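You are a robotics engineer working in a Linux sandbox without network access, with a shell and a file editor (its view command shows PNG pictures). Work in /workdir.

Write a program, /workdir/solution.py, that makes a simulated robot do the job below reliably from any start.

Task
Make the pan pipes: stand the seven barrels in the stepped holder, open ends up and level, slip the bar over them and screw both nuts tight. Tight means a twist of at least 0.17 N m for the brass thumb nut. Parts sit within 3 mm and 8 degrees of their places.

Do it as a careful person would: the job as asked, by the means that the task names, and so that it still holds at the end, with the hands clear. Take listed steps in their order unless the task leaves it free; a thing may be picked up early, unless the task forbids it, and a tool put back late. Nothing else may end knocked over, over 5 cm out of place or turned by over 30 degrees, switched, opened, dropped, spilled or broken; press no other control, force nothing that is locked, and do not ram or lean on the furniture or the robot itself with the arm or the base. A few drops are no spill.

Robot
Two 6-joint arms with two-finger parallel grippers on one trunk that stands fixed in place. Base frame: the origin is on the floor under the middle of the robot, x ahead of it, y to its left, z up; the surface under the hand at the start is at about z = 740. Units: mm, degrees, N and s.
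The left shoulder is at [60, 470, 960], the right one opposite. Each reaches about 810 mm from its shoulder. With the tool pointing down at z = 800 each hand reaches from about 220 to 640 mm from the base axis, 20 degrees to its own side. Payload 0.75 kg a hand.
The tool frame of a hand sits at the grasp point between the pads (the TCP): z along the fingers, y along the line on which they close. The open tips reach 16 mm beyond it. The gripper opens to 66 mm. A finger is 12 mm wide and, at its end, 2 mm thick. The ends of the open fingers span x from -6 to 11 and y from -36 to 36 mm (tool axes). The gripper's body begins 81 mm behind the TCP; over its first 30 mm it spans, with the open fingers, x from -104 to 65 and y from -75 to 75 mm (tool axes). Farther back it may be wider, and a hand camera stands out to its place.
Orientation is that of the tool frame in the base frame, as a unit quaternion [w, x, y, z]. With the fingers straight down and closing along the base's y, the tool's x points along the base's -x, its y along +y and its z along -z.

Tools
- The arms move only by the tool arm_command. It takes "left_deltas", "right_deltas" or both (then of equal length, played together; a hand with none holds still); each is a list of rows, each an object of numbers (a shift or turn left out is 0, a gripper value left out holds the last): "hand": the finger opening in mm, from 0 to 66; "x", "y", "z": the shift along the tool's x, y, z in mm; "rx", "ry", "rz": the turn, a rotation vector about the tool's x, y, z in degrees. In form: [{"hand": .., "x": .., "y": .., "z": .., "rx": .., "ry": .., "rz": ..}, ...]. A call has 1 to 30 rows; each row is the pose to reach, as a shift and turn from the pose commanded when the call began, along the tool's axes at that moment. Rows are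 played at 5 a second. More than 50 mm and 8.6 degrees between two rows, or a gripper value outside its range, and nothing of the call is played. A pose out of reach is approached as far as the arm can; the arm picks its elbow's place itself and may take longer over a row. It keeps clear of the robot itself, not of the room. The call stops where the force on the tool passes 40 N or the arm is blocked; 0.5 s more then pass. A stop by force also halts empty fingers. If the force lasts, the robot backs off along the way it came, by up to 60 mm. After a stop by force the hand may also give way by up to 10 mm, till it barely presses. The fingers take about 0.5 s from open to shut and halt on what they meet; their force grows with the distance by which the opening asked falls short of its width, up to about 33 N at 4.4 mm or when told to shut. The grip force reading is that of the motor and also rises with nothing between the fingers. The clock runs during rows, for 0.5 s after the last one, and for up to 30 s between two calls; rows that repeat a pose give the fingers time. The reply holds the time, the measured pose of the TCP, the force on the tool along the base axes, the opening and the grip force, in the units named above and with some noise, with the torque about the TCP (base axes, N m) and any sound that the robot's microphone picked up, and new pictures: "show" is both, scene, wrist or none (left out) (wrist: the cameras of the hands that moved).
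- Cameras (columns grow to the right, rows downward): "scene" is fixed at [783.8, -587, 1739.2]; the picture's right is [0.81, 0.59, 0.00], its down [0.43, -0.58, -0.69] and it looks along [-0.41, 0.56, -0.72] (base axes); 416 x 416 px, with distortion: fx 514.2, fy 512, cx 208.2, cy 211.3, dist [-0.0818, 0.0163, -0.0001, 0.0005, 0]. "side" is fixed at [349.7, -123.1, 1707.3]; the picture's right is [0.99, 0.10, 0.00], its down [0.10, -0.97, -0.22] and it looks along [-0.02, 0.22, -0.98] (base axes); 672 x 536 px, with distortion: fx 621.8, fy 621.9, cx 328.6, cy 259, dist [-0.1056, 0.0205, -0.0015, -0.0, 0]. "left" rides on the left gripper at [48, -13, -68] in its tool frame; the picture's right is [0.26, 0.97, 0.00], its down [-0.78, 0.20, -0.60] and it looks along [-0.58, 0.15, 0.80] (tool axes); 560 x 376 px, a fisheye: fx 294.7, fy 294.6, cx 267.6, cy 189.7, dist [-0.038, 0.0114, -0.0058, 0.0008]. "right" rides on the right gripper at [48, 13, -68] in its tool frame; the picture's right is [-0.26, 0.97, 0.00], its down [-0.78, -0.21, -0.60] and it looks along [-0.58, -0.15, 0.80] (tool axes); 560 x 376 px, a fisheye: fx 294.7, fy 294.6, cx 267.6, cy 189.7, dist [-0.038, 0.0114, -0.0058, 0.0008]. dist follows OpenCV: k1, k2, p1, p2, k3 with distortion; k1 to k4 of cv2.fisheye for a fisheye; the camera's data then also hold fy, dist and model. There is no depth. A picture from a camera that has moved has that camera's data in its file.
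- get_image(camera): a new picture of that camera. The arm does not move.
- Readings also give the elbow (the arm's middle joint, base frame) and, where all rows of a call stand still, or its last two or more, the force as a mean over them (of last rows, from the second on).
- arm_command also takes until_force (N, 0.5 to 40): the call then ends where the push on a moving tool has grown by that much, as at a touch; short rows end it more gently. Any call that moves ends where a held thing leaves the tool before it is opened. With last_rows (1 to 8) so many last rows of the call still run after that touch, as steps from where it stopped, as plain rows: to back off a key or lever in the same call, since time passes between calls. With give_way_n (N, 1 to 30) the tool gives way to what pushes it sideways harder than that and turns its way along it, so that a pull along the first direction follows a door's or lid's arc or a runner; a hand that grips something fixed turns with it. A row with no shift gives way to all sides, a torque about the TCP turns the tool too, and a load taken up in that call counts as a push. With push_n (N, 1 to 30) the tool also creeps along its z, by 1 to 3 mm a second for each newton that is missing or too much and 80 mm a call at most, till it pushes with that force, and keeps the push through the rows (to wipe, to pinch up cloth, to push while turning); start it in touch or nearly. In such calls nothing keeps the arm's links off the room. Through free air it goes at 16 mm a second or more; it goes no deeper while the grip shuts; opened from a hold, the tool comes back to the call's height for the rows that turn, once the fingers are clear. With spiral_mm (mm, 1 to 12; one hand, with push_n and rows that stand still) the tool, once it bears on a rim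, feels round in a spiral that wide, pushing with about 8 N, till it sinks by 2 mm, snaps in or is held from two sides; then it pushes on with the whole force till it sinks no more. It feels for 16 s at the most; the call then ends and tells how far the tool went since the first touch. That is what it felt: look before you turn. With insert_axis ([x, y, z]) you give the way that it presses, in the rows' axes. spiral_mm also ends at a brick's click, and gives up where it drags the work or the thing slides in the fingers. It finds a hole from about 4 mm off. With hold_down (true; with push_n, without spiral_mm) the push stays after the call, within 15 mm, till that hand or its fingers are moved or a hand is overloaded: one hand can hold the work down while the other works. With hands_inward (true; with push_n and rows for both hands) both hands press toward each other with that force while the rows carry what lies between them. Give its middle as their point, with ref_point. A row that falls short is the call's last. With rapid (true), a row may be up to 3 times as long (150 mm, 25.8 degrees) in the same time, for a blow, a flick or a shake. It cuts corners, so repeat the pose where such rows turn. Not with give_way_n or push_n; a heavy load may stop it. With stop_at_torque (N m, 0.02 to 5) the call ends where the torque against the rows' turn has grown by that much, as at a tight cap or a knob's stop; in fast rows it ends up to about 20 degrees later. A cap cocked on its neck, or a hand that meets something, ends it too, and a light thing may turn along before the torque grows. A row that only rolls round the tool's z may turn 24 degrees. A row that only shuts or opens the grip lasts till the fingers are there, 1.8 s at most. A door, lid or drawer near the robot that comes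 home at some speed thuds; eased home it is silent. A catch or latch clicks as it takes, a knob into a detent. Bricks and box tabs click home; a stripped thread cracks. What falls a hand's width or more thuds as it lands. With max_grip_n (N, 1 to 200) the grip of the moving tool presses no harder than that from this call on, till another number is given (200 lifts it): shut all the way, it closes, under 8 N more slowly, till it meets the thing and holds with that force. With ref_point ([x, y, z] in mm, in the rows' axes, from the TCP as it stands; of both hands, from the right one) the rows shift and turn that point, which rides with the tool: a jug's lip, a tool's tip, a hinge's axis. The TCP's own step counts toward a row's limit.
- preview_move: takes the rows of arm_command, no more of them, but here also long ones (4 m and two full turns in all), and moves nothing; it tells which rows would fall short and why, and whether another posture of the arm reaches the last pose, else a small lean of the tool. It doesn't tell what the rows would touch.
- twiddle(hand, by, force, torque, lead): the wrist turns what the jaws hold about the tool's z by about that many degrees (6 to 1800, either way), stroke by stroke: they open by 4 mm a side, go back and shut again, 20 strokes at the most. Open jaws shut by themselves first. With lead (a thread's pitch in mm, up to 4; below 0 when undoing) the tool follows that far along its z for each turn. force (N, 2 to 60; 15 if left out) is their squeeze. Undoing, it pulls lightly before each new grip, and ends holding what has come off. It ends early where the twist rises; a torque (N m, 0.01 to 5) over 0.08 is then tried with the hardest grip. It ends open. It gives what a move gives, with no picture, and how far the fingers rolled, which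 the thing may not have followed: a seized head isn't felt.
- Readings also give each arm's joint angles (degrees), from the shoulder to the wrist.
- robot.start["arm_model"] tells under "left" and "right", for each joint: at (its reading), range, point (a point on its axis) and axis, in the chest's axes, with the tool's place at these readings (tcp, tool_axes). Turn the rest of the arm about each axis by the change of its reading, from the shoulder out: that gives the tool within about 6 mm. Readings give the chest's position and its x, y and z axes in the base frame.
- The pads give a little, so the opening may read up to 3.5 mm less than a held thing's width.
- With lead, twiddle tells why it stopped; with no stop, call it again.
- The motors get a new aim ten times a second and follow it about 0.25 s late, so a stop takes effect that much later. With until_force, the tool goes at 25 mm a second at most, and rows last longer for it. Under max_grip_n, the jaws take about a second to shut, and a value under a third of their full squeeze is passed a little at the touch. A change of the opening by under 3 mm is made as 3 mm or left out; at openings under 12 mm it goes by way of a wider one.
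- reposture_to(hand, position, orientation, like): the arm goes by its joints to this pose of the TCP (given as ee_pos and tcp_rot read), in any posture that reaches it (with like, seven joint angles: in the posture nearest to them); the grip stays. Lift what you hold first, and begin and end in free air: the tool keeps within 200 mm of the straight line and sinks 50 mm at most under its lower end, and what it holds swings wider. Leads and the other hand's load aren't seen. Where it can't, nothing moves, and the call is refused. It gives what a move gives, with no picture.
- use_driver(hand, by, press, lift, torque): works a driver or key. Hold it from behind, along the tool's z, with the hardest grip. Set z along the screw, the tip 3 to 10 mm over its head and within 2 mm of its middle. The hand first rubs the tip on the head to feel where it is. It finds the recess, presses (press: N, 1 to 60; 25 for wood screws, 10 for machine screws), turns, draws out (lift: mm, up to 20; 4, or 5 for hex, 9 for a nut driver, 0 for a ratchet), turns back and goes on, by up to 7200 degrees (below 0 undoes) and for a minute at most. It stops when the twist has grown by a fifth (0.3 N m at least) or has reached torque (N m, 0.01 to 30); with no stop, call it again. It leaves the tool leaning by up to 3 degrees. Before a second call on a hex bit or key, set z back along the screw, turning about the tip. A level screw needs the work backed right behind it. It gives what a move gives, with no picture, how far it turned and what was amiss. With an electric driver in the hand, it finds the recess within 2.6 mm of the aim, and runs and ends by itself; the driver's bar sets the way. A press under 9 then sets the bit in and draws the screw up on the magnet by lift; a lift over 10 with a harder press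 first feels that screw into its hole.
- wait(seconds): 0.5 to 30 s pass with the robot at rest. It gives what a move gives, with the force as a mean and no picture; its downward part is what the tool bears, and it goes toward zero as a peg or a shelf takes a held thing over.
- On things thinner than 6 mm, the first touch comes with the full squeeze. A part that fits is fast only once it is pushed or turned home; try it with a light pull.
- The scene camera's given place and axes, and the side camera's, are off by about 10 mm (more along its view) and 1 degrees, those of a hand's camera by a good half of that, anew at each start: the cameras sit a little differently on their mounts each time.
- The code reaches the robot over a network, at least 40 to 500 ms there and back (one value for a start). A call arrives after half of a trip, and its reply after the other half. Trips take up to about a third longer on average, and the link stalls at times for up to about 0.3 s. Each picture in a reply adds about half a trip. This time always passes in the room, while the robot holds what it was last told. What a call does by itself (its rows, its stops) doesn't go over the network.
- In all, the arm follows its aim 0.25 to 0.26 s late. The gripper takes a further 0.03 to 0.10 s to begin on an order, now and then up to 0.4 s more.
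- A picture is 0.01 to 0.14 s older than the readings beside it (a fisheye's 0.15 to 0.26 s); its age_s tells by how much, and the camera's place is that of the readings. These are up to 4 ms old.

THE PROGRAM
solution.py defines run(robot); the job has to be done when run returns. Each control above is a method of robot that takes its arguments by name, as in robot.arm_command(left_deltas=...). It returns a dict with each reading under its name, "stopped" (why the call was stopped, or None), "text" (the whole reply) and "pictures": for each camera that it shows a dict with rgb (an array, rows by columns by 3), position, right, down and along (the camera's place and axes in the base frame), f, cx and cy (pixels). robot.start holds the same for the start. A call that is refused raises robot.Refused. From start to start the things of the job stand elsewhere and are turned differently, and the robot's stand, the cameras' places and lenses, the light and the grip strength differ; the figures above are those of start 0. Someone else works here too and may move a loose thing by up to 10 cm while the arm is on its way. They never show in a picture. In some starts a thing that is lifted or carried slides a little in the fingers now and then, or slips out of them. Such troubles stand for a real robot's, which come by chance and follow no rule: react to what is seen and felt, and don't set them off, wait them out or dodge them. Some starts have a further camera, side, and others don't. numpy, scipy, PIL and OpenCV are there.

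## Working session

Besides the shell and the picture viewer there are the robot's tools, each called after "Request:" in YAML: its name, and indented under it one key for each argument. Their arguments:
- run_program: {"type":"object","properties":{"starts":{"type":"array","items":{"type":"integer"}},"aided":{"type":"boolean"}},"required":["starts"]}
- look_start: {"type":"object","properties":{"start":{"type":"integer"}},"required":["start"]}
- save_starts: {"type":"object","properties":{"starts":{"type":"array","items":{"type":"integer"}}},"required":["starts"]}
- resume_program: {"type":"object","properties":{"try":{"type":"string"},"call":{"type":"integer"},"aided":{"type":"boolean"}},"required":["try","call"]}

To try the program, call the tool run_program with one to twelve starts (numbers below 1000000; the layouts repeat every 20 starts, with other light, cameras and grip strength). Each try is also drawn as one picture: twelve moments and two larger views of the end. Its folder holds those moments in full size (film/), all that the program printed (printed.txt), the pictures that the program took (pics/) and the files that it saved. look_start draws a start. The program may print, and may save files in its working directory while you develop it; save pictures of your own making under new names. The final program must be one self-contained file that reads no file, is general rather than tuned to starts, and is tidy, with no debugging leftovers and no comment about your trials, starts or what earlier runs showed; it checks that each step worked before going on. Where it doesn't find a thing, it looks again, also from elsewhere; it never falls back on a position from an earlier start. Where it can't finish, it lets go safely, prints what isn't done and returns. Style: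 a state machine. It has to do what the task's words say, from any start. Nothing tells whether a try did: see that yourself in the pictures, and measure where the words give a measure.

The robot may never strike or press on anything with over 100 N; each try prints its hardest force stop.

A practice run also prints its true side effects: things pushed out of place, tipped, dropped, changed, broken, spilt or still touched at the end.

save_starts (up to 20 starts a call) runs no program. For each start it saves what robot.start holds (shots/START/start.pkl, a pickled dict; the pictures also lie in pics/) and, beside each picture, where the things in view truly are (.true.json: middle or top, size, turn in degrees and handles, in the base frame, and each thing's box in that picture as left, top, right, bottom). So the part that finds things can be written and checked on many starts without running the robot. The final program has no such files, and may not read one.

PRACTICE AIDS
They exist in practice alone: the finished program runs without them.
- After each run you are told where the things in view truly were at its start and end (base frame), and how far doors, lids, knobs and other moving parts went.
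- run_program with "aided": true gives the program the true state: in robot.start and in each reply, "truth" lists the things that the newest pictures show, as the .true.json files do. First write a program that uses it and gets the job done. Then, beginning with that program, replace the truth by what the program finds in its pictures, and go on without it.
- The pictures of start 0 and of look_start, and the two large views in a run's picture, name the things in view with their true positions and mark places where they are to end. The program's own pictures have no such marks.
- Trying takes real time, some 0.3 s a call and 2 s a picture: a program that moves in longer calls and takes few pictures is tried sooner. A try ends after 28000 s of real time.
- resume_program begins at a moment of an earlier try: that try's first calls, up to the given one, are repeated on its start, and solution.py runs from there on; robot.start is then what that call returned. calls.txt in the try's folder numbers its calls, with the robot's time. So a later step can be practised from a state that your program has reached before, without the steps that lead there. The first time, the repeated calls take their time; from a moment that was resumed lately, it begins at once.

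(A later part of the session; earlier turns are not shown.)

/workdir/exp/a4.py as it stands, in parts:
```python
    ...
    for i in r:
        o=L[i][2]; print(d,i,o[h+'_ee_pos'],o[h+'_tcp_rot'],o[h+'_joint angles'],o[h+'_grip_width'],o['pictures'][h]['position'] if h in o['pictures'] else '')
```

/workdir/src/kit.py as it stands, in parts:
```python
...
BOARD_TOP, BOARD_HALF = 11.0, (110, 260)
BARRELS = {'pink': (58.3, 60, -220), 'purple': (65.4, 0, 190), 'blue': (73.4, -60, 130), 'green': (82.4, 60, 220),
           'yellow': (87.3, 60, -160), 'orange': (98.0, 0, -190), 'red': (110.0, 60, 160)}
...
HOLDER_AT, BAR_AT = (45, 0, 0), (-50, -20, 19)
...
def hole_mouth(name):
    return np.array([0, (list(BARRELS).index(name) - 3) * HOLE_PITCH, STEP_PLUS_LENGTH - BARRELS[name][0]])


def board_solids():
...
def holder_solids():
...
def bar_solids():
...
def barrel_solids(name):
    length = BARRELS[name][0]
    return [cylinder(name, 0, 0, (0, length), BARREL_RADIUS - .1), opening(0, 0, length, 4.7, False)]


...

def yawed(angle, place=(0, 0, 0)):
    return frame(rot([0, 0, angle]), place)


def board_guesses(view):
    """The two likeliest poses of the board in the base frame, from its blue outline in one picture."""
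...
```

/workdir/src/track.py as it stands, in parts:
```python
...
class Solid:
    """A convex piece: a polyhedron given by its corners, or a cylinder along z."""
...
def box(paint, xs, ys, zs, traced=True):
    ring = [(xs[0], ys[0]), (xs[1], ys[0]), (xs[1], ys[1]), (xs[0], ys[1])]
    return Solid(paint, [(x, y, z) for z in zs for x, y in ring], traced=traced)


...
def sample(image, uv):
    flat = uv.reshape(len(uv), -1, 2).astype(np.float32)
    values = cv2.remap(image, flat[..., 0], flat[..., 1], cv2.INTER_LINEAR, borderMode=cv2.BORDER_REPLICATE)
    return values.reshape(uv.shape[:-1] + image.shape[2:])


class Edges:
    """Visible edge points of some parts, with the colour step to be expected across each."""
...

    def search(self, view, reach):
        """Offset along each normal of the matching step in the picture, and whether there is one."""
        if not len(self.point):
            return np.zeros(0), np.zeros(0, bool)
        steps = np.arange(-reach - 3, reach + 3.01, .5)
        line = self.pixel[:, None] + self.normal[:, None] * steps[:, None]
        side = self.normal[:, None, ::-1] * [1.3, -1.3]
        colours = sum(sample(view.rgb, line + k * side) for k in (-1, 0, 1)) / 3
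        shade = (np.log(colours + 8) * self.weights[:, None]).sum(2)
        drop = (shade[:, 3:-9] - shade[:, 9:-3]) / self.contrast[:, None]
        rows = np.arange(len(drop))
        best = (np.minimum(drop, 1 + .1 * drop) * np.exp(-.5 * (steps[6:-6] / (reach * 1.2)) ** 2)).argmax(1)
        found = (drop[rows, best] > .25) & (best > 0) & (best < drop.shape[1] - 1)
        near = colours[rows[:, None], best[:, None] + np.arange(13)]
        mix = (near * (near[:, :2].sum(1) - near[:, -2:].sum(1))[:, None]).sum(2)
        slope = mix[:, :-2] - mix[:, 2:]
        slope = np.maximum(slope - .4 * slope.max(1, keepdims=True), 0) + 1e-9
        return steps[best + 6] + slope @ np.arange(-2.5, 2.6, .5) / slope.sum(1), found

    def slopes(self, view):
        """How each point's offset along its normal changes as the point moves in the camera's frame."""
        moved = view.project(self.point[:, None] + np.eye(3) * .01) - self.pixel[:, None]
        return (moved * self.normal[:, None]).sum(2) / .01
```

```bash
cd /workdir; mkdir -p old; cp src/*.py old/; cat > src/geo.py <<'E'
import itertools
import math

import cv2
import numpy as np
from scipy.spatial.transform import Rotation

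DEG = math.pi / 180
UP = np.array([0, 0, 1.0])


# ---------------------------------------------------------------- geometry

def unit(v):
    v = np.asarray(v, float)
    return v / np.maximum(np.linalg.norm(v, axis=-1, keepdims=True), 1e-12)


def rot(vector):
    return Rotation.from_rotvec(vector).as_matrix()


def rotvec(matrix):
    return Rotation.from_matrix(matrix).as_rotvec()


def frame(turn=None, place=(0, 0, 0)):
    pose = np.eye(4)
    pose[:3, 3] = place
    if turn is not None:
        pose[:3, :3] = turn
    return pose


def shifted(x=0.0, y=0.0, z=0.0):
    return frame(None, (x, y, z))


def yawed(angle, place=(0, 0, 0)):
    return frame(rot([0, 0, angle]), place)


def squared_up(axes, place):
    u, _, vt = np.linalg.svd(np.array(axes, float).T)
    return frame(u @ vt, place)


def inv(pose):
    return frame(pose[:3, :3].T, -pose[:3, :3].T @ pose[:3, 3])


def apply(pose, points):
    return np.asarray(points, float) @ pose[:3, :3].T + pose[:3, 3]


def twist(step):
    return frame(rot(step[3:]), step[:3])


def adjoint(pose):
    turn = pose[:3, :3]
    return np.block([[turn, np.cross(pose[:3, 3], turn.T).T], [0 * turn, turn]])


def difference(a, b):
    """Shift and turn that lead from pose a to pose b, in the axes that both are given in."""
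    return np.r_[b[:3, 3] - a[:3, 3], rotvec(b[:3, :3] @ a[:3, :3].T)]


def line(a, b, pace, turn=3 * DEG):
    """Evenly spaced poses from a (left out) to b."""
    way = difference(a, b)
    count = max(1, math.ceil(np.linalg.norm(way[:3]) / pace), math.ceil(np.linalg.norm(way[3:]) / turn))
    return [frame(rot(way[3:] * k / count) @ a[:3, :3], a[:3, 3] + way[:3] * k / count) for k in range(1, count + 1)]


def tilt_of(pose):
    return math.acos(np.clip(pose[2, 2], -1, 1))


class View:
    """One picture with its lens."""

    def __init__(self, picture):
        self.rgb = np.asarray(picture['rgb'], np.float32)
        self.focus = np.array([picture['f'], picture.get('fy', picture['f'])])
        self.centre = np.array([picture['cx'], picture['cy']])
        self.k = np.array(picture.get('dist', [0] * 5), float)
        self.fisheye = picture.get('model') == 'fisheye'
        self.given = squared_up([picture['right'], picture['down'], picture['along']], picture['position'])

    def bend(self, s):
        return 1 + s * (self.k[0] + s * (self.k[1] + s * (self.k[2] + s * self.k[3])))

    def project(self, p):
        if self.fisheye:
            r = np.maximum(np.hypot(p[..., 0], p[..., 1]), 1e-9)
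            angle = np.arctan2(r, p[..., 2])
            return p[..., :2] * (angle * self.bend(angle ** 2) / r)[..., None] * self.focus + self.centre
        k, x, y = self.k, p[..., 0] / p[..., 2], p[..., 1] / p[..., 2]
        s = x * x + y * y
        g = 1 + s * (k[0] + s * (k[1] + s * k[4]))
        bent = [x * g + 2 * k[2] * x * y + k[3] * (s + 2 * x * x), y * g + k[2] * (s + 2 * y * y) + 2 * k[3] * x * y]
        return np.stack(bent, -1) * self.focus + self.centre

    def rays(self, pixels):
        q = (np.asarray(pixels, float) - self.centre) / self.focus
        if self.fisheye:
            angle = r = np.maximum(np.linalg.norm(q, axis=-1), 1e-9)
            for _ in range(6):
                angle = r / self.bend(angle ** 2)
            return np.concatenate([q * (np.sin(angle) / r)[..., None], np.cos(angle)[..., None]], -1)
        p = np.concatenate([q, np.ones(q.shape[:-1] + (1,))], -1)
        for _ in range(6):
            p[..., :2] += q - (self.project(p) - self.centre) / self.focus
        return unit(p)

    def sees(self, p):
        pixels, size = self.project(p), np.array(self.rgb.shape[1::-1])
        inside = (pixels > 5).all(-1) & (pixels < size - 6).all(-1)
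        return inside & (p[..., 2] > 5) & (unit(p)[..., 2] > (.56 if self.fisheye else .7))


E
cat > src/kin.py <<'E'
class Chain:
    """Kinematics of one arm in the base frame."""

    def __init__(self, model, chest):
        self.used = [i for i, axis in enumerate(model['axis']) if np.linalg.norm(axis) > .5]
        self.zero = np.radians(model['at'])[self.used]
        self.limits = np.radians(model['range'])[self.used]
        self.axes = unit(np.array(model['axis'])[self.used])
        self.points = np.array(model['point'])[self.used] + chest
        self.tool = squared_up(model['tool_axes'], np.array(model['tcp']) + chest)
        self.shoulder, self.wrist = self.points[1], apply(inv(self.tool), self.points[4])

    def forward(self, q):
        """The tool's pose and its Jacobian."""
        turn, place, axes, points = np.eye(3), np.zeros(3), [], []
        for step, axis, point in zip(rot(self.axes * (q - self.zero)[:, None]), self.axes, self.points):
            axes.append(turn @ axis)
            points.append(turn @ point + place)
            turn = turn @ step
            place = points[-1] - turn @ point
        pose = frame(turn, place) @ self.tool
        return pose, np.vstack([np.cross(axes, pose[:3, 3] - points).T, np.transpose(axes)])

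    def stretch(self, pose):
        return np.linalg.norm(apply(pose, self.wrist) - self.shoulder)

    def solve(self, goal, q):
        for _ in range(25):
            pose, jacobian = self.forward(q)
            error = difference(pose, goal)
            if abs(error[:3]).max() < 2e-3 and abs(error[3:]).max() < 2e-5:
                return q
            step = np.linalg.solve(jacobian, error)
            q = q + step * min(1, .5 / abs(step).max())
        return None


E
python3 - <<'E'
s=open('/workdir/src/kit.py').read()
s=s.replace('''def yawed(angle, place=(0, 0, 0)):
    return frame(rot([0, 0, angle]), place)


''','''def finger_solids(width):
    """The fingertips, and unpainted blocks that hide what lies behind the knuckles."""
    rings = {15.4: ((-1.4, -.06), (8.6, -.06), (8.6, 1.55), (-1.4, 1.55)),
             -25: ((-16, 4.07), (10.8, 4.07), (16.2, 20.5), (-16, 20.5))}
    solids = []
    for s in (-1, 1):
        solids += [Solid('finger', [(x, s * (width / 2 + y), z) for z, ring in rings.items() for x, y in ring]),
                   box('steel', (-34, 28), (s * (width / 2 + 8), s * (width / 2 + 58)), (-18, -75), False),
                   box('steel', (-34, 17), (s * (width / 2 + 2), s * (width / 2 + 24)), (-23, -75), False)]
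    return solids


''')
open('/workdir/src/kit.py','w').write(s+'\n\n')
s=open('/workdir/src/track.py').read()
s=s.replace('''    def search(self, view, reach):
        """Offset along each normal of the matching step in the picture, and whether there is one."""
        if not len(self.point):
            return np.zeros(0), np.zeros(0, bool)
        steps = np.arange(-reach - 3, reach + 3.01, .5)
''','''    def search(self, view, reach):
        """Offset along each normal of the matching step within about reach pixels, and whether there is one."""
        steps = np.arange(-math.ceil(reach.max()) - 3, math.ceil(reach.max()) + 3.01, .5)
''').replace('''        best = (np.minimum(drop, 1 + .1 * drop) * np.exp(-.5 * (steps[6:-6] / (reach * 1.2)) ** 2)).argmax(1)
''','''        away = abs(steps[6:-6]) / reach[:, None]
        best = (np.minimum(drop, 1 + .1 * drop) * np.exp(-.35 * away ** 2) * (away <= 1)).argmax(1)
''').replace("found = (drop[rows, best] > .25) & (best > 0) & (best < drop.shape[1] - 1)","found = (drop[rows, best] > .25) & (abs(steps[best + 6]) < reach - .5)")
s=s.replace('''    def slopes(self, view):
        """How each point's offset along its normal changes as the point moves in the camera's frame."""
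        moved = view.project(self.point[:, None] + np.eye(3) * .01) - self.pixel[:, None]
        return (moved * self.normal[:, None]).sum(2) / .01
''','''    def slopes(self, view):
        """How each point's offset along its normal changes with a shift and turn in the camera's frame."""
        moved = view.project(self.point[:, None] + np.eye(3) * .01) - self.pixel[:, None]
        slopes = (moved * self.normal[:, None]).sum(2) / .01
        return np.hstack([slopes, np.cross(self.point, slopes)])

    def best_of(self, view, steps):
        """Of some shifts and turns in the camera's frame, the one that lays the edges best on the picture."""
        shade, scores = cv2.GaussianBlur(np.log(view.rgb + 8), (0, 0), 2), []
        for some in np.array_split(steps, len(steps) // 400 + 1):
            pixels = view.project(self.point @ rot(some[:, 3:]).transpose(0, 2, 1) + some[:, None, :3])
            drop = sample(shade, pixels - self.normal * 4) - sample(shade, pixels + self.normal * 4)
            scores.append(np.clip((drop * self.weights).sum(2) / self.contrast, -.6, .6).mean(1))
        return steps[np.concatenate(scores).argmax()]
''')
s=s.replace('''    flat = uv.reshape(len(uv), -1, 2).astype(np.float32)
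''','''    if not len(uv):
        return np.zeros(uv.shape[:-1] + image.shape[2:])
    flat = uv.reshape(len(uv), -1, 2).astype(np.float32)
''')
open('/workdir/src/track.py','w').write(s+'\n\n')
E
cat > src/world.py <<'E'
# ---------------------------------------------------------------- what is known, and how well

def spread(shift, turn):
    """Standard errors of a pose: shifts in mm and turns in degrees, each one number or three."""
    return np.r_[np.ones(3) * shift, np.ones(3) * turn * DEG]


def grid(*axes):
    return np.array(list(itertools.product(*axes)), float)


class Node:
    """An uncertain pose, in the board's frame or in the tool frame of the arm that carries it."""

    def __init__(self, slot, pose, solids=(), arm=None):
        self.slot, self.pose, self.solids, self.arm, self.known = slot, pose, solids, arm, True


class World:
    """One Kalman filter over the board, the parts, the arms' joint offsets and the hand cameras' mounts."""

    def __init__(self):
        self.nodes, self.cov, self.parts = [], np.zeros((0, 0)), {}
        self.site = self.add(np.eye(4), spread(0, 0))
        self.add_part('board', np.eye(4), board_solids(), spread(0, 0))
        self.add_part('holder', shifted(*HOLDER_AT), holder_solids(), spread((1, 1, .1), (.1, .1, .5)))
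        self.add_part('bar', shifted(*BAR_AT), bar_solids(), spread((2, 2, .1), (.1, .1, 1)))
        for name, (_, x, y) in BARRELS.items():
            self.add_part(name, shifted(x, y, BOARD_TOP), barrel_solids(name), spread((.5, .5, .1), 1))

    def add(self, pose, errors, solids=(), arm=None):
        node = Node(slice(len(self.cov), len(self.cov) + 6), pose, solids, arm)
        self.nodes.append(node)
        self.cov = np.pad(self.cov, (0, 6))
        self.loosen(node, errors)
        return node

    def add_part(self, name, pose, solids, errors):
        self.parts[name] = self.add(pose, errors, solids)

    def loosen(self, node, errors):
        self.cov[node.slot, node.slot] += np.diag(np.square(errors))

    def put(self, node, pose, errors, arm=None):
        """Forget all about a node and give it a new pose."""
        node.pose, node.arm, node.known = pose, arm, True
        self.cov[node.slot], self.cov[:, node.slot] = 0, 0
        self.loosen(node, errors)

    def pose_of(self, name):
        part = self.parts[name]
        return part.arm.tool() @ part.pose if part.arm else part.pose

    def save(self):
        return [node.pose for node in self.nodes], self.cov.copy()

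    def restore(self, state):
        for node, pose in zip(self.nodes, state[0]):
            node.pose = pose
        self.cov = state[1].copy()

    def scene(self, arm):
        """What this arm's camera has before it: names, poses in the camera with solids, and their Jacobians."""
        eye = inv(arm.mount.pose)
        pose, jacobian = arm.chain.forward(arm.q + arm.offsets())
        hand = eye @ inv(arm.slack.pose)
        site = hand @ inv(pose) @ self.site.pose
        carried, resting = np.zeros((2, 6, len(self.cov)))
        carried[:, arm.mount.slot] = resting[:, arm.mount.slot] = -np.eye(6)
        resting[:, arm.slack.slot], resting[:, self.site.slot] = -adjoint(eye), adjoint(site)
        resting[:, arm.bias.slot] = -adjoint(hand @ frame(pose[:3, :3].T)) @ jacobian
        names, parts, jacobians = ['fingers'], [(eye, finger_solids(arm.width))], [carried]
        for name, part in self.parts.items():
            if part.known and part.arm in (arm, None):
                names.append(name)
                parts.append(((eye if part.arm else site) @ part.pose, part.solids))
                jacobians.append((carried if part.arm else resting).copy())
                jacobians[-1][:, part.slot] = adjoint(parts[-1][0])
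        return names, parts, np.array(jacobians)

    def edges(self, arm, view, wanted, pitch=.016):
        names, parts, jacobians = self.scene(arm)
        edges = Edges(view, parts, [i for i, name in enumerate(names) if name in wanted], pitch)
        return names, edges, jacobians

    def shift(self, step):
        for node in self.nodes:
            node.pose = node.pose @ twist(step[node.slot])

    def snap(self, arm, view, wanted, steps):
        """A coarse start for fit: take the best of some steps of the named parts in the camera's frame."""
        names, edges, jacobians = self.edges(arm, view, wanted, .025)
        if len(edges.point) > 10:
            h = jacobians[names.index(wanted[0])]
            gain = self.cov @ h.T @ np.linalg.inv(h @ self.cov @ h.T + np.diag(spread(.2, .05) ** 2))
            self.shift(gain @ edges.best_of(view, steps))

    def fit(self, arm, view, wanted, rounds=3):
        """Draw the named parts' edges onto the picture. Tells for each how many there are and what share matches."""
        moved, size = np.zeros(len(self.cov)), np.eye(len(self.cov))
        for remaining in range(rounds, -1, -1):
            names, edges, jacobians = self.edges(arm, view, wanted)
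            if len(edges.point) < 10:
                return {}
            slopes = np.einsum('ni,nij->nj', edges.slopes(view), jacobians[edges.owner])
            doubt = np.sqrt(((slopes @ self.cov) * slopes).sum(1))
            reach = 3 + np.minimum(2.5 * doubt, 11) * (remaining / rounds) ** 2
            offset, found = edges.search(view, reach)
            step = 0 * moved
            for k in range(7):
                scale = np.maximum(reach * .6 * .7 ** k, reach * .2)
                weight = found / (1 + ((offset - slopes @ step) / scale) ** 2) ** 2 / .8 ** 2
                normal = size + self.cov @ slopes.T @ (slopes * weight[:, None])
                step = np.linalg.solve(normal, self.cov @ (slopes.T @ (weight * offset)) - moved)
            self.shift(step)
            moved += step
        self.cov = np.linalg.solve(normal, self.cov)
        self.cov = (self.cov + self.cov.T) / 2
        good = found & (abs(offset - slopes @ step) < 1)
        return {names[i]: (np.sum(edges.owner == i), good[edges.owner == i].mean()) for i in set(edges.owner)}

    def observe(self, arm, view, wanted, rounds=3):
        """Learn from a hand picture. Returns the parts that it confirms and those that it refutes."""
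        self.put(arm.slack, np.eye(4), spread(.5, .1))
        self.loosen(arm.bias, np.full(6, .03 * DEG))
        for name in wanted:
            if name not in ('fingers', 'board'):
                self.loosen(self.parts[name], spread(.2, .1) if self.parts[name].arm else spread((.2, .2, .05), .05))
        before, refuted = self.save(), set()
        while True:
            marks = self.fit(arm, view, set(wanted) - refuted, rounds)
            poor = {name for name, (count, share) in marks.items() if count >= 12 and share < .5}
            if not poor:
                return {name for name, (count, _) in marks.items() if count >= 12}, refuted
            self.restore(before)
            refuted |= poor


E
cat > src/arm.py <<'E'
# ---------------------------------------------------------------- one arm

OPEN = 66.0
PLAY = np.array([.28, .8, .48, .12, .17, .38]) * DEG
MAX_STRETCH = 592.0


class Trouble(Exception):
    """A step did not work out."""


class Arm:
    """Moves the true tool frame through poses in the board's frame, making up for joint offsets and friction."""

    def __init__(self, robot, world, side):
        self.robot, self.world, self.side = robot, world, side
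        self.chain = Chain(robot.start['arm_model'][side], np.array(robot.start['chest position']))
        self.read(robot.start)
        self.sag, self.heading = np.zeros(6), np.zeros(6)
        self.aim = self.chain.forward(self.q)[0]
        self.view = View(robot.start['pictures'][side])
        self.bias = world.add(np.eye(4), np.array([1.5, 1.5, 2, 3, 3, 3]) * DEG)
        self.slack = world.add(np.eye(4), spread(0, 0))
        self.mount = world.add(inv(self.aim) @ self.view.given, spread((5, 5, 10), .5))

    def read(self, reply):
        w, x, y, z = reply[self.side + '_tcp_rot']
        told = frame(Rotation.from_quat([x, y, z, w]).as_matrix(), reply[self.side + '_ee_pos'])
        q = np.radians(reply[self.side + '_joint angles'])[self.chain.used]
        pose, jacobian = self.chain.forward(q)
        weighted = jacobian.T / spread(.1, .04) ** 2
        self.q = q + np.linalg.solve(weighted @ jacobian + np.eye(6) / (.04 * DEG) ** 2, weighted @ difference(pose, told))
        self.width, self.grip = reply[self.side + '_grip_width'], reply[self.side + '_grip_force']
        self.reply = reply

    def offsets(self):
        return difference(np.eye(4), self.bias.pose)

    def tool(self):
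        return inv(self.world.site.pose) @ self.chain.forward(self.q + self.offsets())[0] @ self.slack.pose

    def joints(self, pose, seed=None):
        """Joint readings at which the tool truly has this pose; None where there are none."""
        goal, offsets = self.world.site.pose @ pose @ inv(self.slack.pose), self.offsets()
        if self.chain.stretch(goal) > MAX_STRETCH + 10:
            return None
        q = self.chain.solve(goal, (self.q if seed is None else seed) + offsets)
        return None if q is None else q - offsets

    def send(self, aims, hand=None, **options):
        """One call, through these joint aims."""
        rows, start = [], inv(self.aim)
        for aim in aims:
            self.aim = self.chain.forward(aim)[0]
            step = difference(np.eye(4), start @ self.aim)
            rows.append(dict(zip(('x', 'y', 'z', 'rx', 'ry', 'rz'), np.r_[step[:3], step[3:] / DEG].tolist())))
            if hand is not None:
                rows[-1]['hand'] = float(hand)
        reply = self.robot.arm_command(**{self.side + '_deltas': rows}, **options)
        self.read(reply)
        if self.side in reply['pictures']:
            self.view = View(reply['pictures'][self.side])
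        return reply

    def lose_aim(self):
        """After a call that ended at a pose of its own choosing."""
        self.sag, self.heading = np.zeros(6), np.zeros(6)
        self.aim = self.chain.forward(self.q)[0]

    def play(self, path, hold=0, learn=True, **options):
        """Follow joint readings. Each aim leads by the friction that the joint has to overcome. True if not stopped."""
        aims, last = [], self.q
        for q in path:
            self.heading = np.clip(self.heading + (q - last) / (.12 * DEG), -1, 1)
            aims.append(q + self.sag + PLAY * self.heading)
            last = q
        aims += aims[-1:] * hold
        show, start = options.pop('show', None), self.q
        for first in range(0, len(aims), 30):
            if show and first + 30 >= len(aims):
                options['show'] = show
            if self.send(aims[first:first + 30], **options)['stopped']:
                self.lose_aim()
                return False
        if learn:
            lag = aims[-1] - self.q
            sliding = (abs(self.heading) == 1) & (abs(self.q - start) > .3 * DEG)
            self.sag = np.where(sliding, lag - PLAY * self.heading, np.clip(self.sag, lag - PLAY, lag + PLAY))
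            self.heading = np.clip((lag - self.sag) / PLAY, -1, 1)
        return True

    def slide(self, pose, pace=8.0, **options):
        """Go straight to a pose, by so many mm a row."""
        path = [self.q]
        for step in line(self.tool(), pose, pace):
            path.append(self.joints(step, path[-1]))
            if path[-1] is None:
                raise Trouble(f'the {self.side} arm does not reach')
        return self.play(path[1:], **options)

    def swing(self, goal, **options):
        """Go to these joint readings by the shortest way of the joints, easing in and out."""
        a, b = self.chain.forward(self.q)[0], self.chain.forward(goal)[0]
        count = 2 + math.ceil(max(np.linalg.norm(a[:3, 3] - b[:3, 3]) / 20, abs(goal - self.q).sum() / (9 * DEG),
                                  np.linalg.norm(difference(a, b)[3:]) / (4 * DEG)))
        shares = (1 - np.cos(np.arange(1, count + 1) * math.pi / count)) / 2
        return self.play([self.q + (goal - self.q) * share for share in shares], **options)

    def still(self, rows=1, **options):
        return self.send([self.chain.solve(self.aim, self.q)] * rows, **options)

    def settle(self, point, goal, tolerance=(.3, .3, .6), tries=14):
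        """Creep with the three big joints until a point of the tool's frame is at the goal."""
        aim = self.chain.solve(self.aim, self.q)
        for _ in range(tries):
            error = goal - apply(self.tool(), point)
            if (abs(error) < tolerance).all():
                return True
            pose, jacobian = self.chain.forward(self.q + self.offsets())
            slopes = jacobian[:3, :3] + np.cross(jacobian[3:, :3].T, pose[:3, :3] @ point).T
            step = np.linalg.solve(slopes, self.world.site.pose[:3, :3] @ error)
            self.heading[:3] = np.clip(step / (.06 * DEG), -1, 1)
            aim[:3] = self.q[:3] + step + self.sag[:3] + .85 * PLAY[:3] * self.heading[:3]
            aim[3:] = self.q[3:] + np.clip(aim[3:] - self.q[3:], self.sag[3:] - PLAY[3:] / 2, self.sag[3:] + PLAY[3:] / 2)
            self.send([aim])
        return False


E
cat > exp/dev.py <<'E'
import pickle, time
np.set_printoptions(suppress=True,precision=2,linewidth=200)
class Rec:
    """records calls"""
    def __init__(s,robot): s._r=robot; s.start=robot.start; s.Refused=robot.Refused; s.log=[('start',{},robot.start)]
    def __getattr__(s,name):
        if name.startswith('_'): raise AttributeError(name)
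        f=getattr(s._r,name)
        def g(**k):
            o=f(**k); s.log.append((name,k,o))
            if 'reach' in o.get('text','') : print('   !reach', len(s.log)-1,[l for l in o['text'].split('\n') if 'reach' in l])
            if o.get('stopped'): print('   !stopped', len(s.log)-1, o['stopped'])
            return o
        return g
    def dump(s): pickle.dump(s.log,open('log.pkl','wb'))
def overlay(world,arm,view,wanted,name,s=2):
    names,E,_=world.edges(arm,view,wanted)
    im=cv2.resize(np.clip((view.rgb[...,::-1]/255)**.8*270,0,255).astype(np.uint8),None,fx=s,fy=s,interpolation=cv2.INTER_CUBIC)
    if len(E.point):
        off,ok=E.search(view,np.full(len(E.point),4.))
        for p,n,o,k in zip(E.pixel,E.normal,off,ok):
            a=tuple(((p+.5)*s-.5).round().astype(int))
            cv2.circle(im,a,1,(0,255,0) if k and abs(o)<.8 else (0,0,255),-1)
    cv2.imwrite(name,im)
_fit=World.fit
def fit(s,arm,view,wanted,rounds=3):
    m=_fit(s,arm,view,wanted,rounds); s.marks=m; return m
World.fit=fit
_obs=World.observe
def observe(s,arm,view,wanted,rounds=3):
    a=arm.tool(); t=time.time(); r=_obs(s,arm,view,wanted,rounds); n=len(arm.robot.log)-1; d=difference(a,arm.tool())
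    print(f'  look {n} {arm.side} {time.time()-t:.1f}s d',d[:3],np.degrees(d[3:]),' '.join(f'{k}:{c}/{v:.2f}' for k,(c,v) in sorted(s.marks.items())),'REFUTED '+str(r[1]) if r[1] else '')
    overlay(s,arm,view,wanted,f'o{n:04d}_{arm.side}.jpg'); return r
World.observe=observe
def P(T): return f'{T[:3,3]} z{T[:3,2]*57.3}'
E
cat > exp/t1.py <<'E'
def hand_pose(place, azimuth, tilt=0.):
    return yawed(azimuth, place) @ frame(rot([0, -tilt, 0]) @ np.diag([-1., 1, -1]))
ALL=['fingers','board','holder','bar']+list(BARRELS)
def acquire(w,arm):
    a=np.arange(-12,12.1,1.5)
    w.snap(arm,arm.view,['fingers'],grid(a,a,np.arange(-21,22,3),[0],[0],[0])); print(w.observe(arm,arm.view,['fingers'],4))
def find(w,arm):
    best=None; before=w.save(); g=np.arange(-8,8.1,1)*DEG
    w.snap(arm,arm.view,['board','holder','bar'],grid([0],[0],[0],g,g,g[::2])); return w.observe(arm,arm.view,ALL,6)
def setup(robot,sides=('left','right')):
    w=World(); arms={s:Arm(robot,w,s) for s in ('left','right')}
    G=board_guesses(View(robot.start['pictures']['scene'])); G.sort(key=lambda T:-T[0,0]); w.put(w.site,G[0],spread((30,30,8),(.2,.2,3)))
    for s,a in arms.items(): acquire(w,a)
    for s,a in arms.items():
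        sg=1 if s=='left' else -1
        a.swing(a.joints(hand_pose([-100,sg*330,300],-sg*.3)))
    for s in sides:
        a=arms[s]; sg=1 if s=='left' else -1
        a.swing(a.joints(hand_pose([-60,sg*120,260],-sg*.4)),hold=2,show='wrist',hand=30); find(w,a)
        a.swing(a.joints(hand_pose([-60,sg*150,190],-sg*1.2,.3)),hold=2,show='wrist',hand=10); w.observe(a,a.view,ALL,4)
        a.swing(a.joints(hand_pose([0,sg*150,190],sg*.2,0)),hold=2,show='wrist',hand=30); w.observe(a,a.view,ALL,4)
        print(s,'off',np.degrees(a.offsets()),'mount',a.mount.pose[:3,3],'site',P(w.site.pose))
        if s!=sides[-1]: a.swing(a.joints(hand_pose([-100,sg*330,300],-sg*.3)))
    return w,arms
def run(robot):
    robot=Rec(robot)
    try:
        w,arms=setup(robot,('right','left')); a=arms['left']
        for name,off,depth in (('green',0,18),('red',.7,18),('purple',1.5,18),('blue',2.5,18)):
            L=BARRELS[name][0]; part=w.parts[name]
            def G(up): return hand_pose(part.pose[:3,3]+[0,0,L+up],-.3)@shifted(-3,0,depth-15.4)
            a.slide(shifted(z=max(0,200-a.tool()[2,3]))@a.tool(),20)
            a.swing(a.joints(G(200-L)),hand=30); a.slide(G(depth+12),15,hold=2,show='wrist'); w.observe(a,a.view,ALL); print(name,P(part.pose))
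            a.slide(G(depth+3),3); print('  err',difference(G(depth+3),a.tool())[:3]); a.slide(G(0),3); print('  err',difference(G(0),a.tool())[:3])
            n=len(robot.log); print('  settle',a.settle(np.zeros(3),G(0)[:3,3],(.6,.6,1.5)),len(robot.log)-n)
            a.still(4,hand=0,show='wrist'); print('  grip',a.width,a.grip); w.loosen(part,spread(1,1)); w.observe(a,a.view,ALL)
            w.put(part,inv(a.tool())@part.pose,spread(1,2),a); print('  in hand',P(part.pose))
            a.slide(shifted(z=25)@a.tool(),4); a.slide(shifted(z=150-w.pose_of(name)[2,3])@a.tool(),15,hold=2,show='wrist'); w.observe(a,a.view,ALL); print('  in hand',P(part.pose))
            def at(up):
                m=apply(w.pose_of('holder'),hole_mouth(name)+[0,off,up]); b=w.pose_of(name); fix=rot(np.cross(b[:3,2],UP))
                return frame(fix@b[:3,:3],m)@inv(part.pose)
            a.swing(a.joints(at(150-hole_mouth(name)[2]))); a.slide(at(12),10,hold=2,show='wrist'); w.observe(a,a.view,ALL); print('  in hand',P(part.pose),'holder',P(w.pose_of('holder')))
            a.slide(at(2),1.5,hold=1,show='wrist'); w.observe(a,a.view,ALL); print('  in hand',P(part.pose),'holder',P(w.pose_of('holder')))
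            m=apply(w.pose_of('holder'),hole_mouth(name))
            n=len(robot.log); print('  settle',a.settle(part.pose[:3,3],m+[0,off,1.2]),len(robot.log)-n,w.pose_of(name)[:3,3]-m)
            for z in (-2,-5,-9,-14):
                a.slide(at(z),1,learn=False); print('  down',z,w.pose_of(name)[:3,3]-m,a.reply['left_force'])
            a.still(1,show='wrist'); w.loosen(part,spread(2,3)); w.observe(a,a.view,ALL); print('  in hand',P(part.pose),w.pose_of(name)[:3,3]-m)
            a.still(5,hand=22); w.put(part,shifted(*(m-[0,0,25])),spread((.5,.5,6),1))
            a.slide(shifted(z=25)@a.tool(),5,hold=2,show='wrist'); w.observe(a,a.view,ALL,5); print('  final',P(part.pose),part.pose[:3,3]-m)
    finally: robot.dump()
E
cat > mk.sh <<'E'
#!/bin/bash
cd /workdir; cat src/geo.py src/kin.py src/track.py src/kit.py src/world.py src/arm.py "$@" > solution.py; python3 -c "import ast;ast.parse(open('solution.py').read())"
E
chmod +x mk.sh; ./mk.sh exp/dev.py exp/t1.py
mkdir -p tmp; cd tmp; cat > t0.py <<'E'
exec(open('../solution.py').read())
import json
class R: Refused=Exception
for n in range(0,20,2):
    r=R(); r.start=pickle.load(open(f'../shots/{n}/start.pkl','rb')); r=Rec(r)
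    w=World(); arms={s:Arm(r,w,s) for s in ('left','right')}
    G=board_guesses(View(r.start['pictures']['scene'])); G.sort(key=lambda T:-T[0,0]); w.put(w.site,G[0],spread((30,30,8),(.2,.2,3)))
    for s,a in arms.items(): acquire(w,a); print(n,a.mount.pose[:3,3])
E
python3 t0.py | grep -v "^({"
```

```text
  look 0 left 0.0s d [0. 0. 0.] [0. 0. 0.] fingers:93/0.98 
0 [ 51.28 -17.31 -74.82]
  look 0 right 0.0s d [0. 0. 0.] [0. 0. 0.] fingers:91/1.00 
0 [ 55.45   7.32 -80.03]
  look 0 left 0.0s d [0. 0. 0.] [0. 0. 0.] fingers:113/0.99 
2 [ 41.73  -3.75 -66.66]
  look 0 right 0.0s d [0. 0. 0.] [0. 0. 0.] fingers:102/0.92 
2 [ 49.32  16.45 -69.75]
  look 0 left 0.0s d [0. 0. 0.] [0. 0. 0.] fingers:103/0.95 
4 [ 50.03 -16.45 -63.53]
  look 0 right 0.0s d [0. 0. 0.] [0. 0. 0.] fingers:101/0.94 
4 [ 44.11  17.31 -72.88]
  look 0 left 0.0s d [0. 0. 0.] [0. 0. 0.] fingers:107/1.00 
6 [ 46.84 -11.18 -65.79]
  look 0 right 0.0s d [0. 0. 0.] [0. 0. 0.] fingers:102/0.97 
6 [ 52.95  15.6  -63.81]
  look 0 left 0.0s d [0. 0. 0.] [0. 0. 0.] fingers:117/1.00 
8 [ 46.35 -10.07 -61.89]
  look 0 right 0.0s d [0. 0. 0.] [0. 0. 0.] fingers:98/0.90 
8 [ 48.67  14.75 -72.26]
  look 0 left 0.0s d [0. 0. 0.] [0. 0. 0.] fingers:118/0.97 
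10 [ 46.35 -11.65 -57.47]
  look 0 right 0.0s d [0. 0. 0.] [0. 0. 0.] fingers:108/0.95 
10 [ 46.27   8.95 -67.71]
  look 0 left 0.0s d [0. 0. 0.] [0. 0. 0.] fingers:95/0.97 
12 [ 49.67 -11.62 -77.04]
  look 0 right 0.0s d [0. 0. 0.] [0. 0. 0.] fingers:103/1.00 
12 [ 45.87   7.72 -65.51]
  look 0 left 0.0s d [0. 0. 0.] [0. 0. 0.] fingers:97/1.00 
14 [ 51.03 -13.49 -69.46]
  look 0 right 0.0s d [0. 0. 0.] [0. 0. 0.] fingers:101/0.96 
14 [ 54.07  11.53 -69.83]
  look 0 left 0.0s d [0. 0. 0.] [0. 0. 0.] fingers:102/1.00 
16 [ 46.93 -12.36 -73.83]
  look 0 right 0.0s d [0. 0. 0.] [0. 0. 0.] fingers:104/1.00 
16 [ 47.68  10.35 -71.78]
  look 0 left 0.0s d [0. 0. 0.] [0. 0. 0.] fingers:103/1.00 
18 [ 44.43 -23.25 -68.89]
  look 0 right 0.0s d [0. 0. 0.] [0. 0. 0.] fingers:102/1.00 
18 [ 47.58   7.74 -70.47]
```

```bash
cd /workdir; python3 - <<'E'
s=open('src/world.py').read()
s=s.replace("node.pose = node.pose @ twist(step[node.slot])","node.pose = node.pose + step[node.slot] if node.pose.ndim == 1 else node.pose @ twist(step[node.slot])")
s=s.replace("arm.q + arm.offsets()","arm.q + arm.bias.pose").replace('''"""An uncertain pose, in the board's frame or in the tool frame of the arm that carries it."""''','''"""An uncertain pose (in the board's frame, or the tool frame of the arm that carries it) or six joint offsets."""''')
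open('src/world.py','w').write(s)
s=open('src/arm.py').read()
s=s.replace('''    def offsets(self):
        return difference(np.eye(4), self.bias.pose)

''','').replace('self.offsets()','self.bias.pose').replace("self.bias = world.add(np.eye(4),","self.bias = world.add(np.zeros(6),")
open('src/arm.py','w').write(s)
E
sed -i 's/a.offsets()/a.bias.pose/' exp/t1.py; ./mk.sh exp/dev.py exp/t1.py
```

```text
(no output)
```

Request:
run_program:
  starts: [3]

```text
start 3: the program crashed; ended at 184 s after 96 calls; force stops 0; side effects: pipe purple is still touched; picture: runs/008_start3/film.png
truly, at the start (base frame, mm): red felt pen barrel middle [408.0, 205.0, 806.0], turned -90.0 degrees; orange felt pen barrel middle [348.0, -145.0, 800.0], turned -90.0 degrees; yellow felt pen barrel middle [408.0, -115.0, 794.0], turned -90.0 degrees; green felt pen barrel middle [408.0, 265.0, 792.0], turned -90.0 degrees; blue felt pen barrel middle [288.0, 175.0, 788.0], turned -90.0 degrees; purple felt pen barrel middle [348.0, 235.0, 784.0], turned -90.0 degrees; pink felt pen barrel middle [408.0, -175.0, 780.0], turned -90.0 degrees; slotted brown bar middle [298.0, 25.0, 763.0], turned -90.0 degrees; brass thumb nut middle [300.0, 236.0, 758.0], turned -54.0 degrees; brass thumb nut middle [285.0, -249.0, 747.0], turned 85.0 degrees; stepped pipe holder middle [393.0, 45.0, 806.0], turned -90.0 degrees; pan pipes kit board middle [348.0, 45.0, 758.0], turned -90.0 degrees
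truly, at the end (base frame, mm): red felt pen barrel middle [393.0, 97.0, 814.0], turned -93.0 degrees; orange felt pen barrel middle [348.0, -145.0, 800.0], turned -90.0 degrees; yellow felt pen barrel middle [408.0, -115.0, 794.0], turned -90.0 degrees; green felt pen barrel middle [393.0, 46.0, 828.0], turned -94.0 degrees; blue felt pen barrel middle [288.0, 175.0, 788.0], turned -90.0 degrees; purple felt pen barrel middle [349.0, 235.0, 923.0], turned -90.0 degrees; pink felt pen barrel middle [408.0, -175.0, 780.0], turned -90.0 degrees; slotted brown bar middle [298.0, 25.0, 763.0], turned -90.0 degrees; brass thumb nut middle [300.0, 236.0, 758.0], turned -54.0 degrees; brass thumb nut middle [285.0, -249.0, 747.0], turned 85.0 degrees; stepped pipe holder middle [393.0, 46.0, 806.0], turned -90.0 degrees; pan pipes kit board middle [348.0, 45.0, 758.0], turned -90.0 degrees
0.86 purple:21/0.95 REFUTED {'red', 'green'}
  in hand [  2.96   0.41 109.45] z[ -0.25   0.04 -57.3 ] holder [45.22  0.12  0.04] z[-0.35  0.08 57.3 ]
  settle False 14 [ 0.14  0.48 -0.31]
  down -2 [ 1.51 -0.87 -2.72] [5.4, -7.2, -1.8]
  down -5 [ 1.54 -0.79 -2.21] [4.9, -4.3, -1.2]
  down -9 [ 0.88 -0.58 -6.79] [1.2, -2.9, 2.3]
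  down -14 [  1.19  -0.21 -14.62] [0.1, -1.1, 1.5]
  look 79 left 0.2s d [-0.05  0.07 -0.01] [ 0.04 -0.04 -0.03] bar:7/1.00 board:222/0.94 fingers:45/0.98 green:7/0.00 holder:145/0.81 purple:22/0.86 REFUTED {'red'}
  in hand [  2.95   0.41 109.46] z[ -0.25   0.04 -57.3 ] [  1.21   0.05 -14.82]
  look 81 left 0.4s d [-0.07  0.28  0.26] [0.04 0.05 0.02] bar:11/0.91 board:237/0.93 fingers:82/1.00 holder:167/0.80 purple:21/0.90 red:63/0.52 REFUTED {'green'}
  final [45.05 50.87 20.61] z[ 0.38  0.15 57.3 ] [  0.04  -0.32 -25.05]
  look 84 left 0.1s d [ 0.55 -0.54  0.51] [-0.1  -0.06 -0.07] bar:37/0.92 blue:31/0.71 board:184/0.90 fingers:82/0.65 purple:47/0.66 
purple [ -0.08 190.1   10.95] z[-0.21  0.11 57.3 ]
  err [-0.4   1.63 -1.66]
  err [ 1.5  -3.46  2.84]
  settle True 7
  grip 10.5 25.2
  look 94 left 0.1s d [-0.12  0.45 -0.49] [0.07 0.01 0.07] bar:20/0.90 blue:32/0.81 board:125/0.98 fingers:43/0.70 purple:42/0.69 
  in hand [ 3.36 -0.06 62.59] z[  0.34  -0.   -57.3 ]
  look 96 left 0.2s d [-0.27  0.07 -0.31] [-0.02  0.03 -0.09] bar:154/0.92 blue:11/0.73 board:221/0.94 fingers:45/1.00 holder:9/1.00 REFUTED {'purple'}
  in hand [ 3.36 -0.06 62.59] z[  0.34  -0.   -57.3 ]
Traceback (most recent call last):
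  File "solution.py", line 776, in run
    a.swing(a.joints(at(150-hole_mouth(name)[2]))); a.slide(at(12),10,hold=2,show='wrist'); w.observe(a,a.view,ALL); print('  in hand',P(part.pose),'holder',P(w.pose_of('holder')))
    ~~~~~~~^^^^^^^^^^^^^^^^^^^^^^^^^^^^^^^^^^^^^^^
  File "solution.py", line 674, in swing
    a, b = self.chain.forward(self.q)[0], self.chain.forward(goal)[0]
                                          ~~~~~~~~~~~~~~~~~~^^^^^^
  File "solution.py", line 139, in forward
    for step, axis, point in zip(rot(self.axes * (q - self.zero)[:, None]), self.axes, self.points):
                                                  ~~^~~~~~~~~~~
TypeError: unsupported operand type(s) for -: 'NoneType' and 'float'
```

```bash
cd /workdir; head -60 runs/008_start3/printed.txt | cut -c1-260; ls runs/008_start3
```

```text
  look 0 left 0.0s d [0. 0. 0.] [0. 0. 0.] fingers:101/1.00 
({'fingers'}, set())
  look 0 right 0.0s d [0. 0. 0.] [0. 0. 0.] fingers:97/0.97 
({'fingers'}, set())
  look 3 right 0.2s d [ 13.2  -29.42  -2.4 ] [6.93 3.15 0.84] bar:108/0.97 board:314/0.93 fingers:89/0.89 holder:22/0.86 orange:30/0.77 pink:12/1.00 yellow:25/0.88 
  look 4 right 0.1s d [ 0.15 -1.03  0.38] [ 0.1   0.   -0.09] bar:86/0.97 board:231/0.97 fingers:73/0.92 holder:38/0.76 orange:44/0.91 pink:18/1.00 yellow:30/0.93 
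  look 5 right 0.1s d [ 0.59 -0.2  -0.15] [-0.11  0.15 -0.03] bar:10/1.00 board:225/0.89 fingers:88/0.91 holder:81/0.93 orange:42/0.74 pink:4/0.75 yellow:32/0.88 
right off [-0.03  0.14  0.33  0.97  0.08 -2.81] mount [ 54.04  12.79 -71.31] site [343.96  46.63 737.23] z[ 0.01 -0.03 57.3 ]
  look 7 left 0.2s d [-4.57 -2.63  0.18] [ 0.08 -1.54 -0.52] bar:128/0.61 blue:18/0.67 board:392/0.93 fingers:80/0.99 green:21/0.62 holder:27/0.81 purple:17/0.82 red:11/0.91 
  look 8 left 0.1s d [-0.58 -1.16 -0.5 ] [-0.08  0.15 -0.15] bar:65/0.77 blue:28/0.89 board:293/0.89 fingers:54/0.93 green:30/0.93 holder:56/0.80 purple:24/0.88 red:46/0.93 
  look 9 left 0.1s d [ 0.14 -0.25 -0.31] [ 0.07 -0.01 -0.02] blue:6/1.00 board:237/0.91 fingers:82/0.95 green:18/0.72 holder:107/0.96 purple:21/0.90 red:49/0.92 
left off [ 0.07 -0.23  0.19  1.04 -0.61  2.77] mount [ 54.73 -16.83 -67.85] site [348.21  44.33 739.32] z[-0.06 -0.13 57.3 ]
  look 12 left 0.2s d [ 0.33  0.85 -0.57] [-0.01 -0.04 -0.02] board:195/0.87 fingers:84/0.99 holder:12/1.00 purple:20/0.55 red:28/0.82 REFUTED {'green'}
green [ 60.04 220.08  11.01] z[ 0.17  0.19 57.3 ]
  err [ 0.38 -0.14 -0.08]
  err [-0.78 -1.27  0.23]
  settle True 5
  grip 10.5 24.8
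  look 20 left 0.2s d [-0.05 -0.07 -0.05] [-0.03 -0.02 -0.01] board:189/0.97 fingers:47/1.00 green:59/0.53 holder:3/0.67 red:4/0.25 REFUTED {'purple'}
  in hand [ 4.11  0.18 81.15] z[  0.35  -0.05 -57.3 ]
  look 22 left 0.1s d [-0.46  0.46  0.23] [-0.01  0.01 -0.02] bar:3/1.00 board:199/0.72 fingers:47/1.00 green:84/0.87 holder:96/0.83 red:42/0.83 
  in hand [ 3.02  0.74 82.15] z[  0.33  -0.37 -57.3 ]
  look 24 left 0.1s d [ 0.28 -0.32  0.21] [0.03 0.02 0.05] board:227/0.96 fingers:46/1.00 green:77/0.73 holder:226/0.92 orange:21/0.90 purple:11/0.91 red:43/0.98 
  in hand [ 3.1   0.76 82.51] z[  0.18  -0.35 -57.3 ] holder [45.25  0.02  0.07] z[-0.28  0.02 57.3 ]
  look 25 left 0.2s d [ 0.   -0.11 -0.35] [-0.1  -0.02  0.03] board:209/0.95 fingers:43/1.00 holder:205/0.94 orange:15/0.87 purple:8/0.75 red:44/1.00 REFUTED {'green'}
  in hand [ 3.1   0.75 82.52] z[  0.18  -0.35 -57.3 ] holder [45.25  0.1   0.08] z[-0.32  0.02 57.3 ]
  settle False 14 [0.37 0.66 2.28]
  down -2 [ 0.34 -1.74 -1.06] [8.0, -9.3, 0.1]
  down -5 [ 1.27 -0.95 -3.19] [6.8, -9.8, -0.7]
  down -9 [ 0.95 -0.47 -7.89] [-2.7, 3.1, 0.5]
  down -14 [  1.61  -0.35 -13.62] [1.4, -2.5, 1.3]
  look 44 left 0.2s d [-0.05  0.07 -0.23] [0.08 0.03 0.  ] bar:3/1.00 board:183/0.96 fingers:46/1.00 holder:208/0.87 orange:12/0.75 red:38/0.97 REFUTED {'green'}
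  in hand [ 3.1   0.75 82.53] z[  0.18  -0.35 -57.3 ] [  1.42  -0.08 -14.03]
  look 46 left 0.4s d [-0.22  0.12  0.33] [-0.03 -0.05 -0.01] bar:1/1.00 board:218/0.95 fingers:87/1.00 holder:222/0.91 orange:23/0.78 purple:7/0.86 red:42/0.93 REFUTED {'green'}
  final [44.84  0.12 48.38] z[ 0.   0.  57.3] [  0.   0. -25.]
  look 49 left 0.1s d [0.02 0.08 0.15] [-0.02 -0.02 -0.01] board:240/0.90 fingers:85/1.00 holder:52/0.83 red:76/0.67 
red [ 59.72 160.42  11.  ] z[-0.04 -0.18 57.3 ]
  err [0.98 0.89 0.15]
  err [-1.61 -1.51  0.62]
  settle True 3
  grip 10.5 25.1
  look 55 left 0.1s d [ 0.19  0.04 -0.01] [ 0.03 -0.01 -0.02] board:234/0.93 fingers:45/1.00 holder:32/1.00 red:72/0.64 
  in hand [  2.33  -0.76 108.48] z[  0.56   0.47 -57.3 ]
  look 57 left 0.1s d [-0.57  0.05  0.06] [-0.03  0.01  0.03] bar:11/0.82 board:241/0.86 fingers:46/0.98 green:18/0.78 holder:138/0.88 red:93/0.98 yellow:5/1.00 
  in hand [  2.86   0.49 109.35] z[ -0.18  -0.02 -57.3 ]
  look 59 left 0.2s d [ 0.1  -0.39 -0.01] [ 0.03  0.02 -0.01] bar:9/0.89 board:233/0.95 fingers:46/0.98 holder:164/0.87 purple:22/0.91 red:68/0.63 REFUTED {'green'}
  in hand [  2.96   0.4  109.45] z[ -0.26   0.04 -57.3 ] holder [45.19  0.15  0.05] z[-0.34  0.07 57.3 ]
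  look 60 left 0.2s d [ 0.04 -0.06 -0.26] [-0.03 -0.02  0.  ] bar:7/0.86 board:218/0.94 fingers:44/0.98 holder:142/0.86 purple:21/0.95 REFUTED {'red', 'green'}
  in hand [  2.96   0.41 109.45] z[ -0.25   0.04 -57.3 ] holder [45.22  0.12  0.04] z[-0.35  0.08 57.3 ]
  settle False 14 [ 0.14  0.48 -0.31]
  down -2 [ 1.51 -0.87 -2.72] [5.4, -7.2, -1.8]
  down -5 [ 1.54 -0.79 -2.21] [4.9, -4.3, -1.2]
  down -9 [ 0.88 -0.58 -6.79] [1.2, -2.9, 2.3]
  down -14 [  1.19  -0.21 -14.62] [0.1, -1.1, 1.5]
  look 79 left 0.2s d [-0.05  0.07 -0.01] [ 0.04 -0.04 -0.03] bar:7/1.00 board:222/0.94 fingers:45/0.98 green:7/0.00 holder:145/0.81 purple:22/0.86 REFUTED {'red'}
  in hand [  2.95   0.41 109.46] z[ -0.25   0.04 -57.3 ] [  1.21   0.05 -14.82]
  look 81 left 0.4s d [-0.07  0.28  0.26] [0.04 0.05 0.02] bar:11/0.91 board:237/0.93 fingers:82/1.00 holder:167/0.80 purple:21/0.90 red:63/0.52 REFUTED {'green'}
  final [45.05 50.87 20.61] z[ 0.38  0.15 57.3 ] [  0.04  -0.32 -25.05]
  look 84 left 0.1s d [ 0.55 -0.54  0.51] [-0.1  -0.06 -0.07] bar:37/0.92 blue:31/0.71 board:184/0.90 fingers:82/0.65 purple:47/0.66 
purple [ -0.08 190.1   10.95] z[-0.21  0.11 57.3 ]
calls.txt
film
film.png
log.pkl
o0000_left.jpg
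o0000_right.jpg
o0003_right.jpg
o0004_right.jpg
o0005_right.jpg
o0007_left.jpg
o0008_left.jpg
o0009_left.jpg
o0012_left.jpg
o0020_left.jpg
o0022_left.jpg
o0024_left.jpg
o0025_left.jpg
o0044_left.jpg
o0046_left.jpg
o0049_left.jpg
o0055_left.jpg
o0057_left.jpg
o0059_left.jpg
o0060_left.jpg
o0079_left.jpg
o0081_left.jpg
o0084_left.jpg
o0094_left.jpg
o0096_left.jpg
pics
printed.txt
solution.py
```

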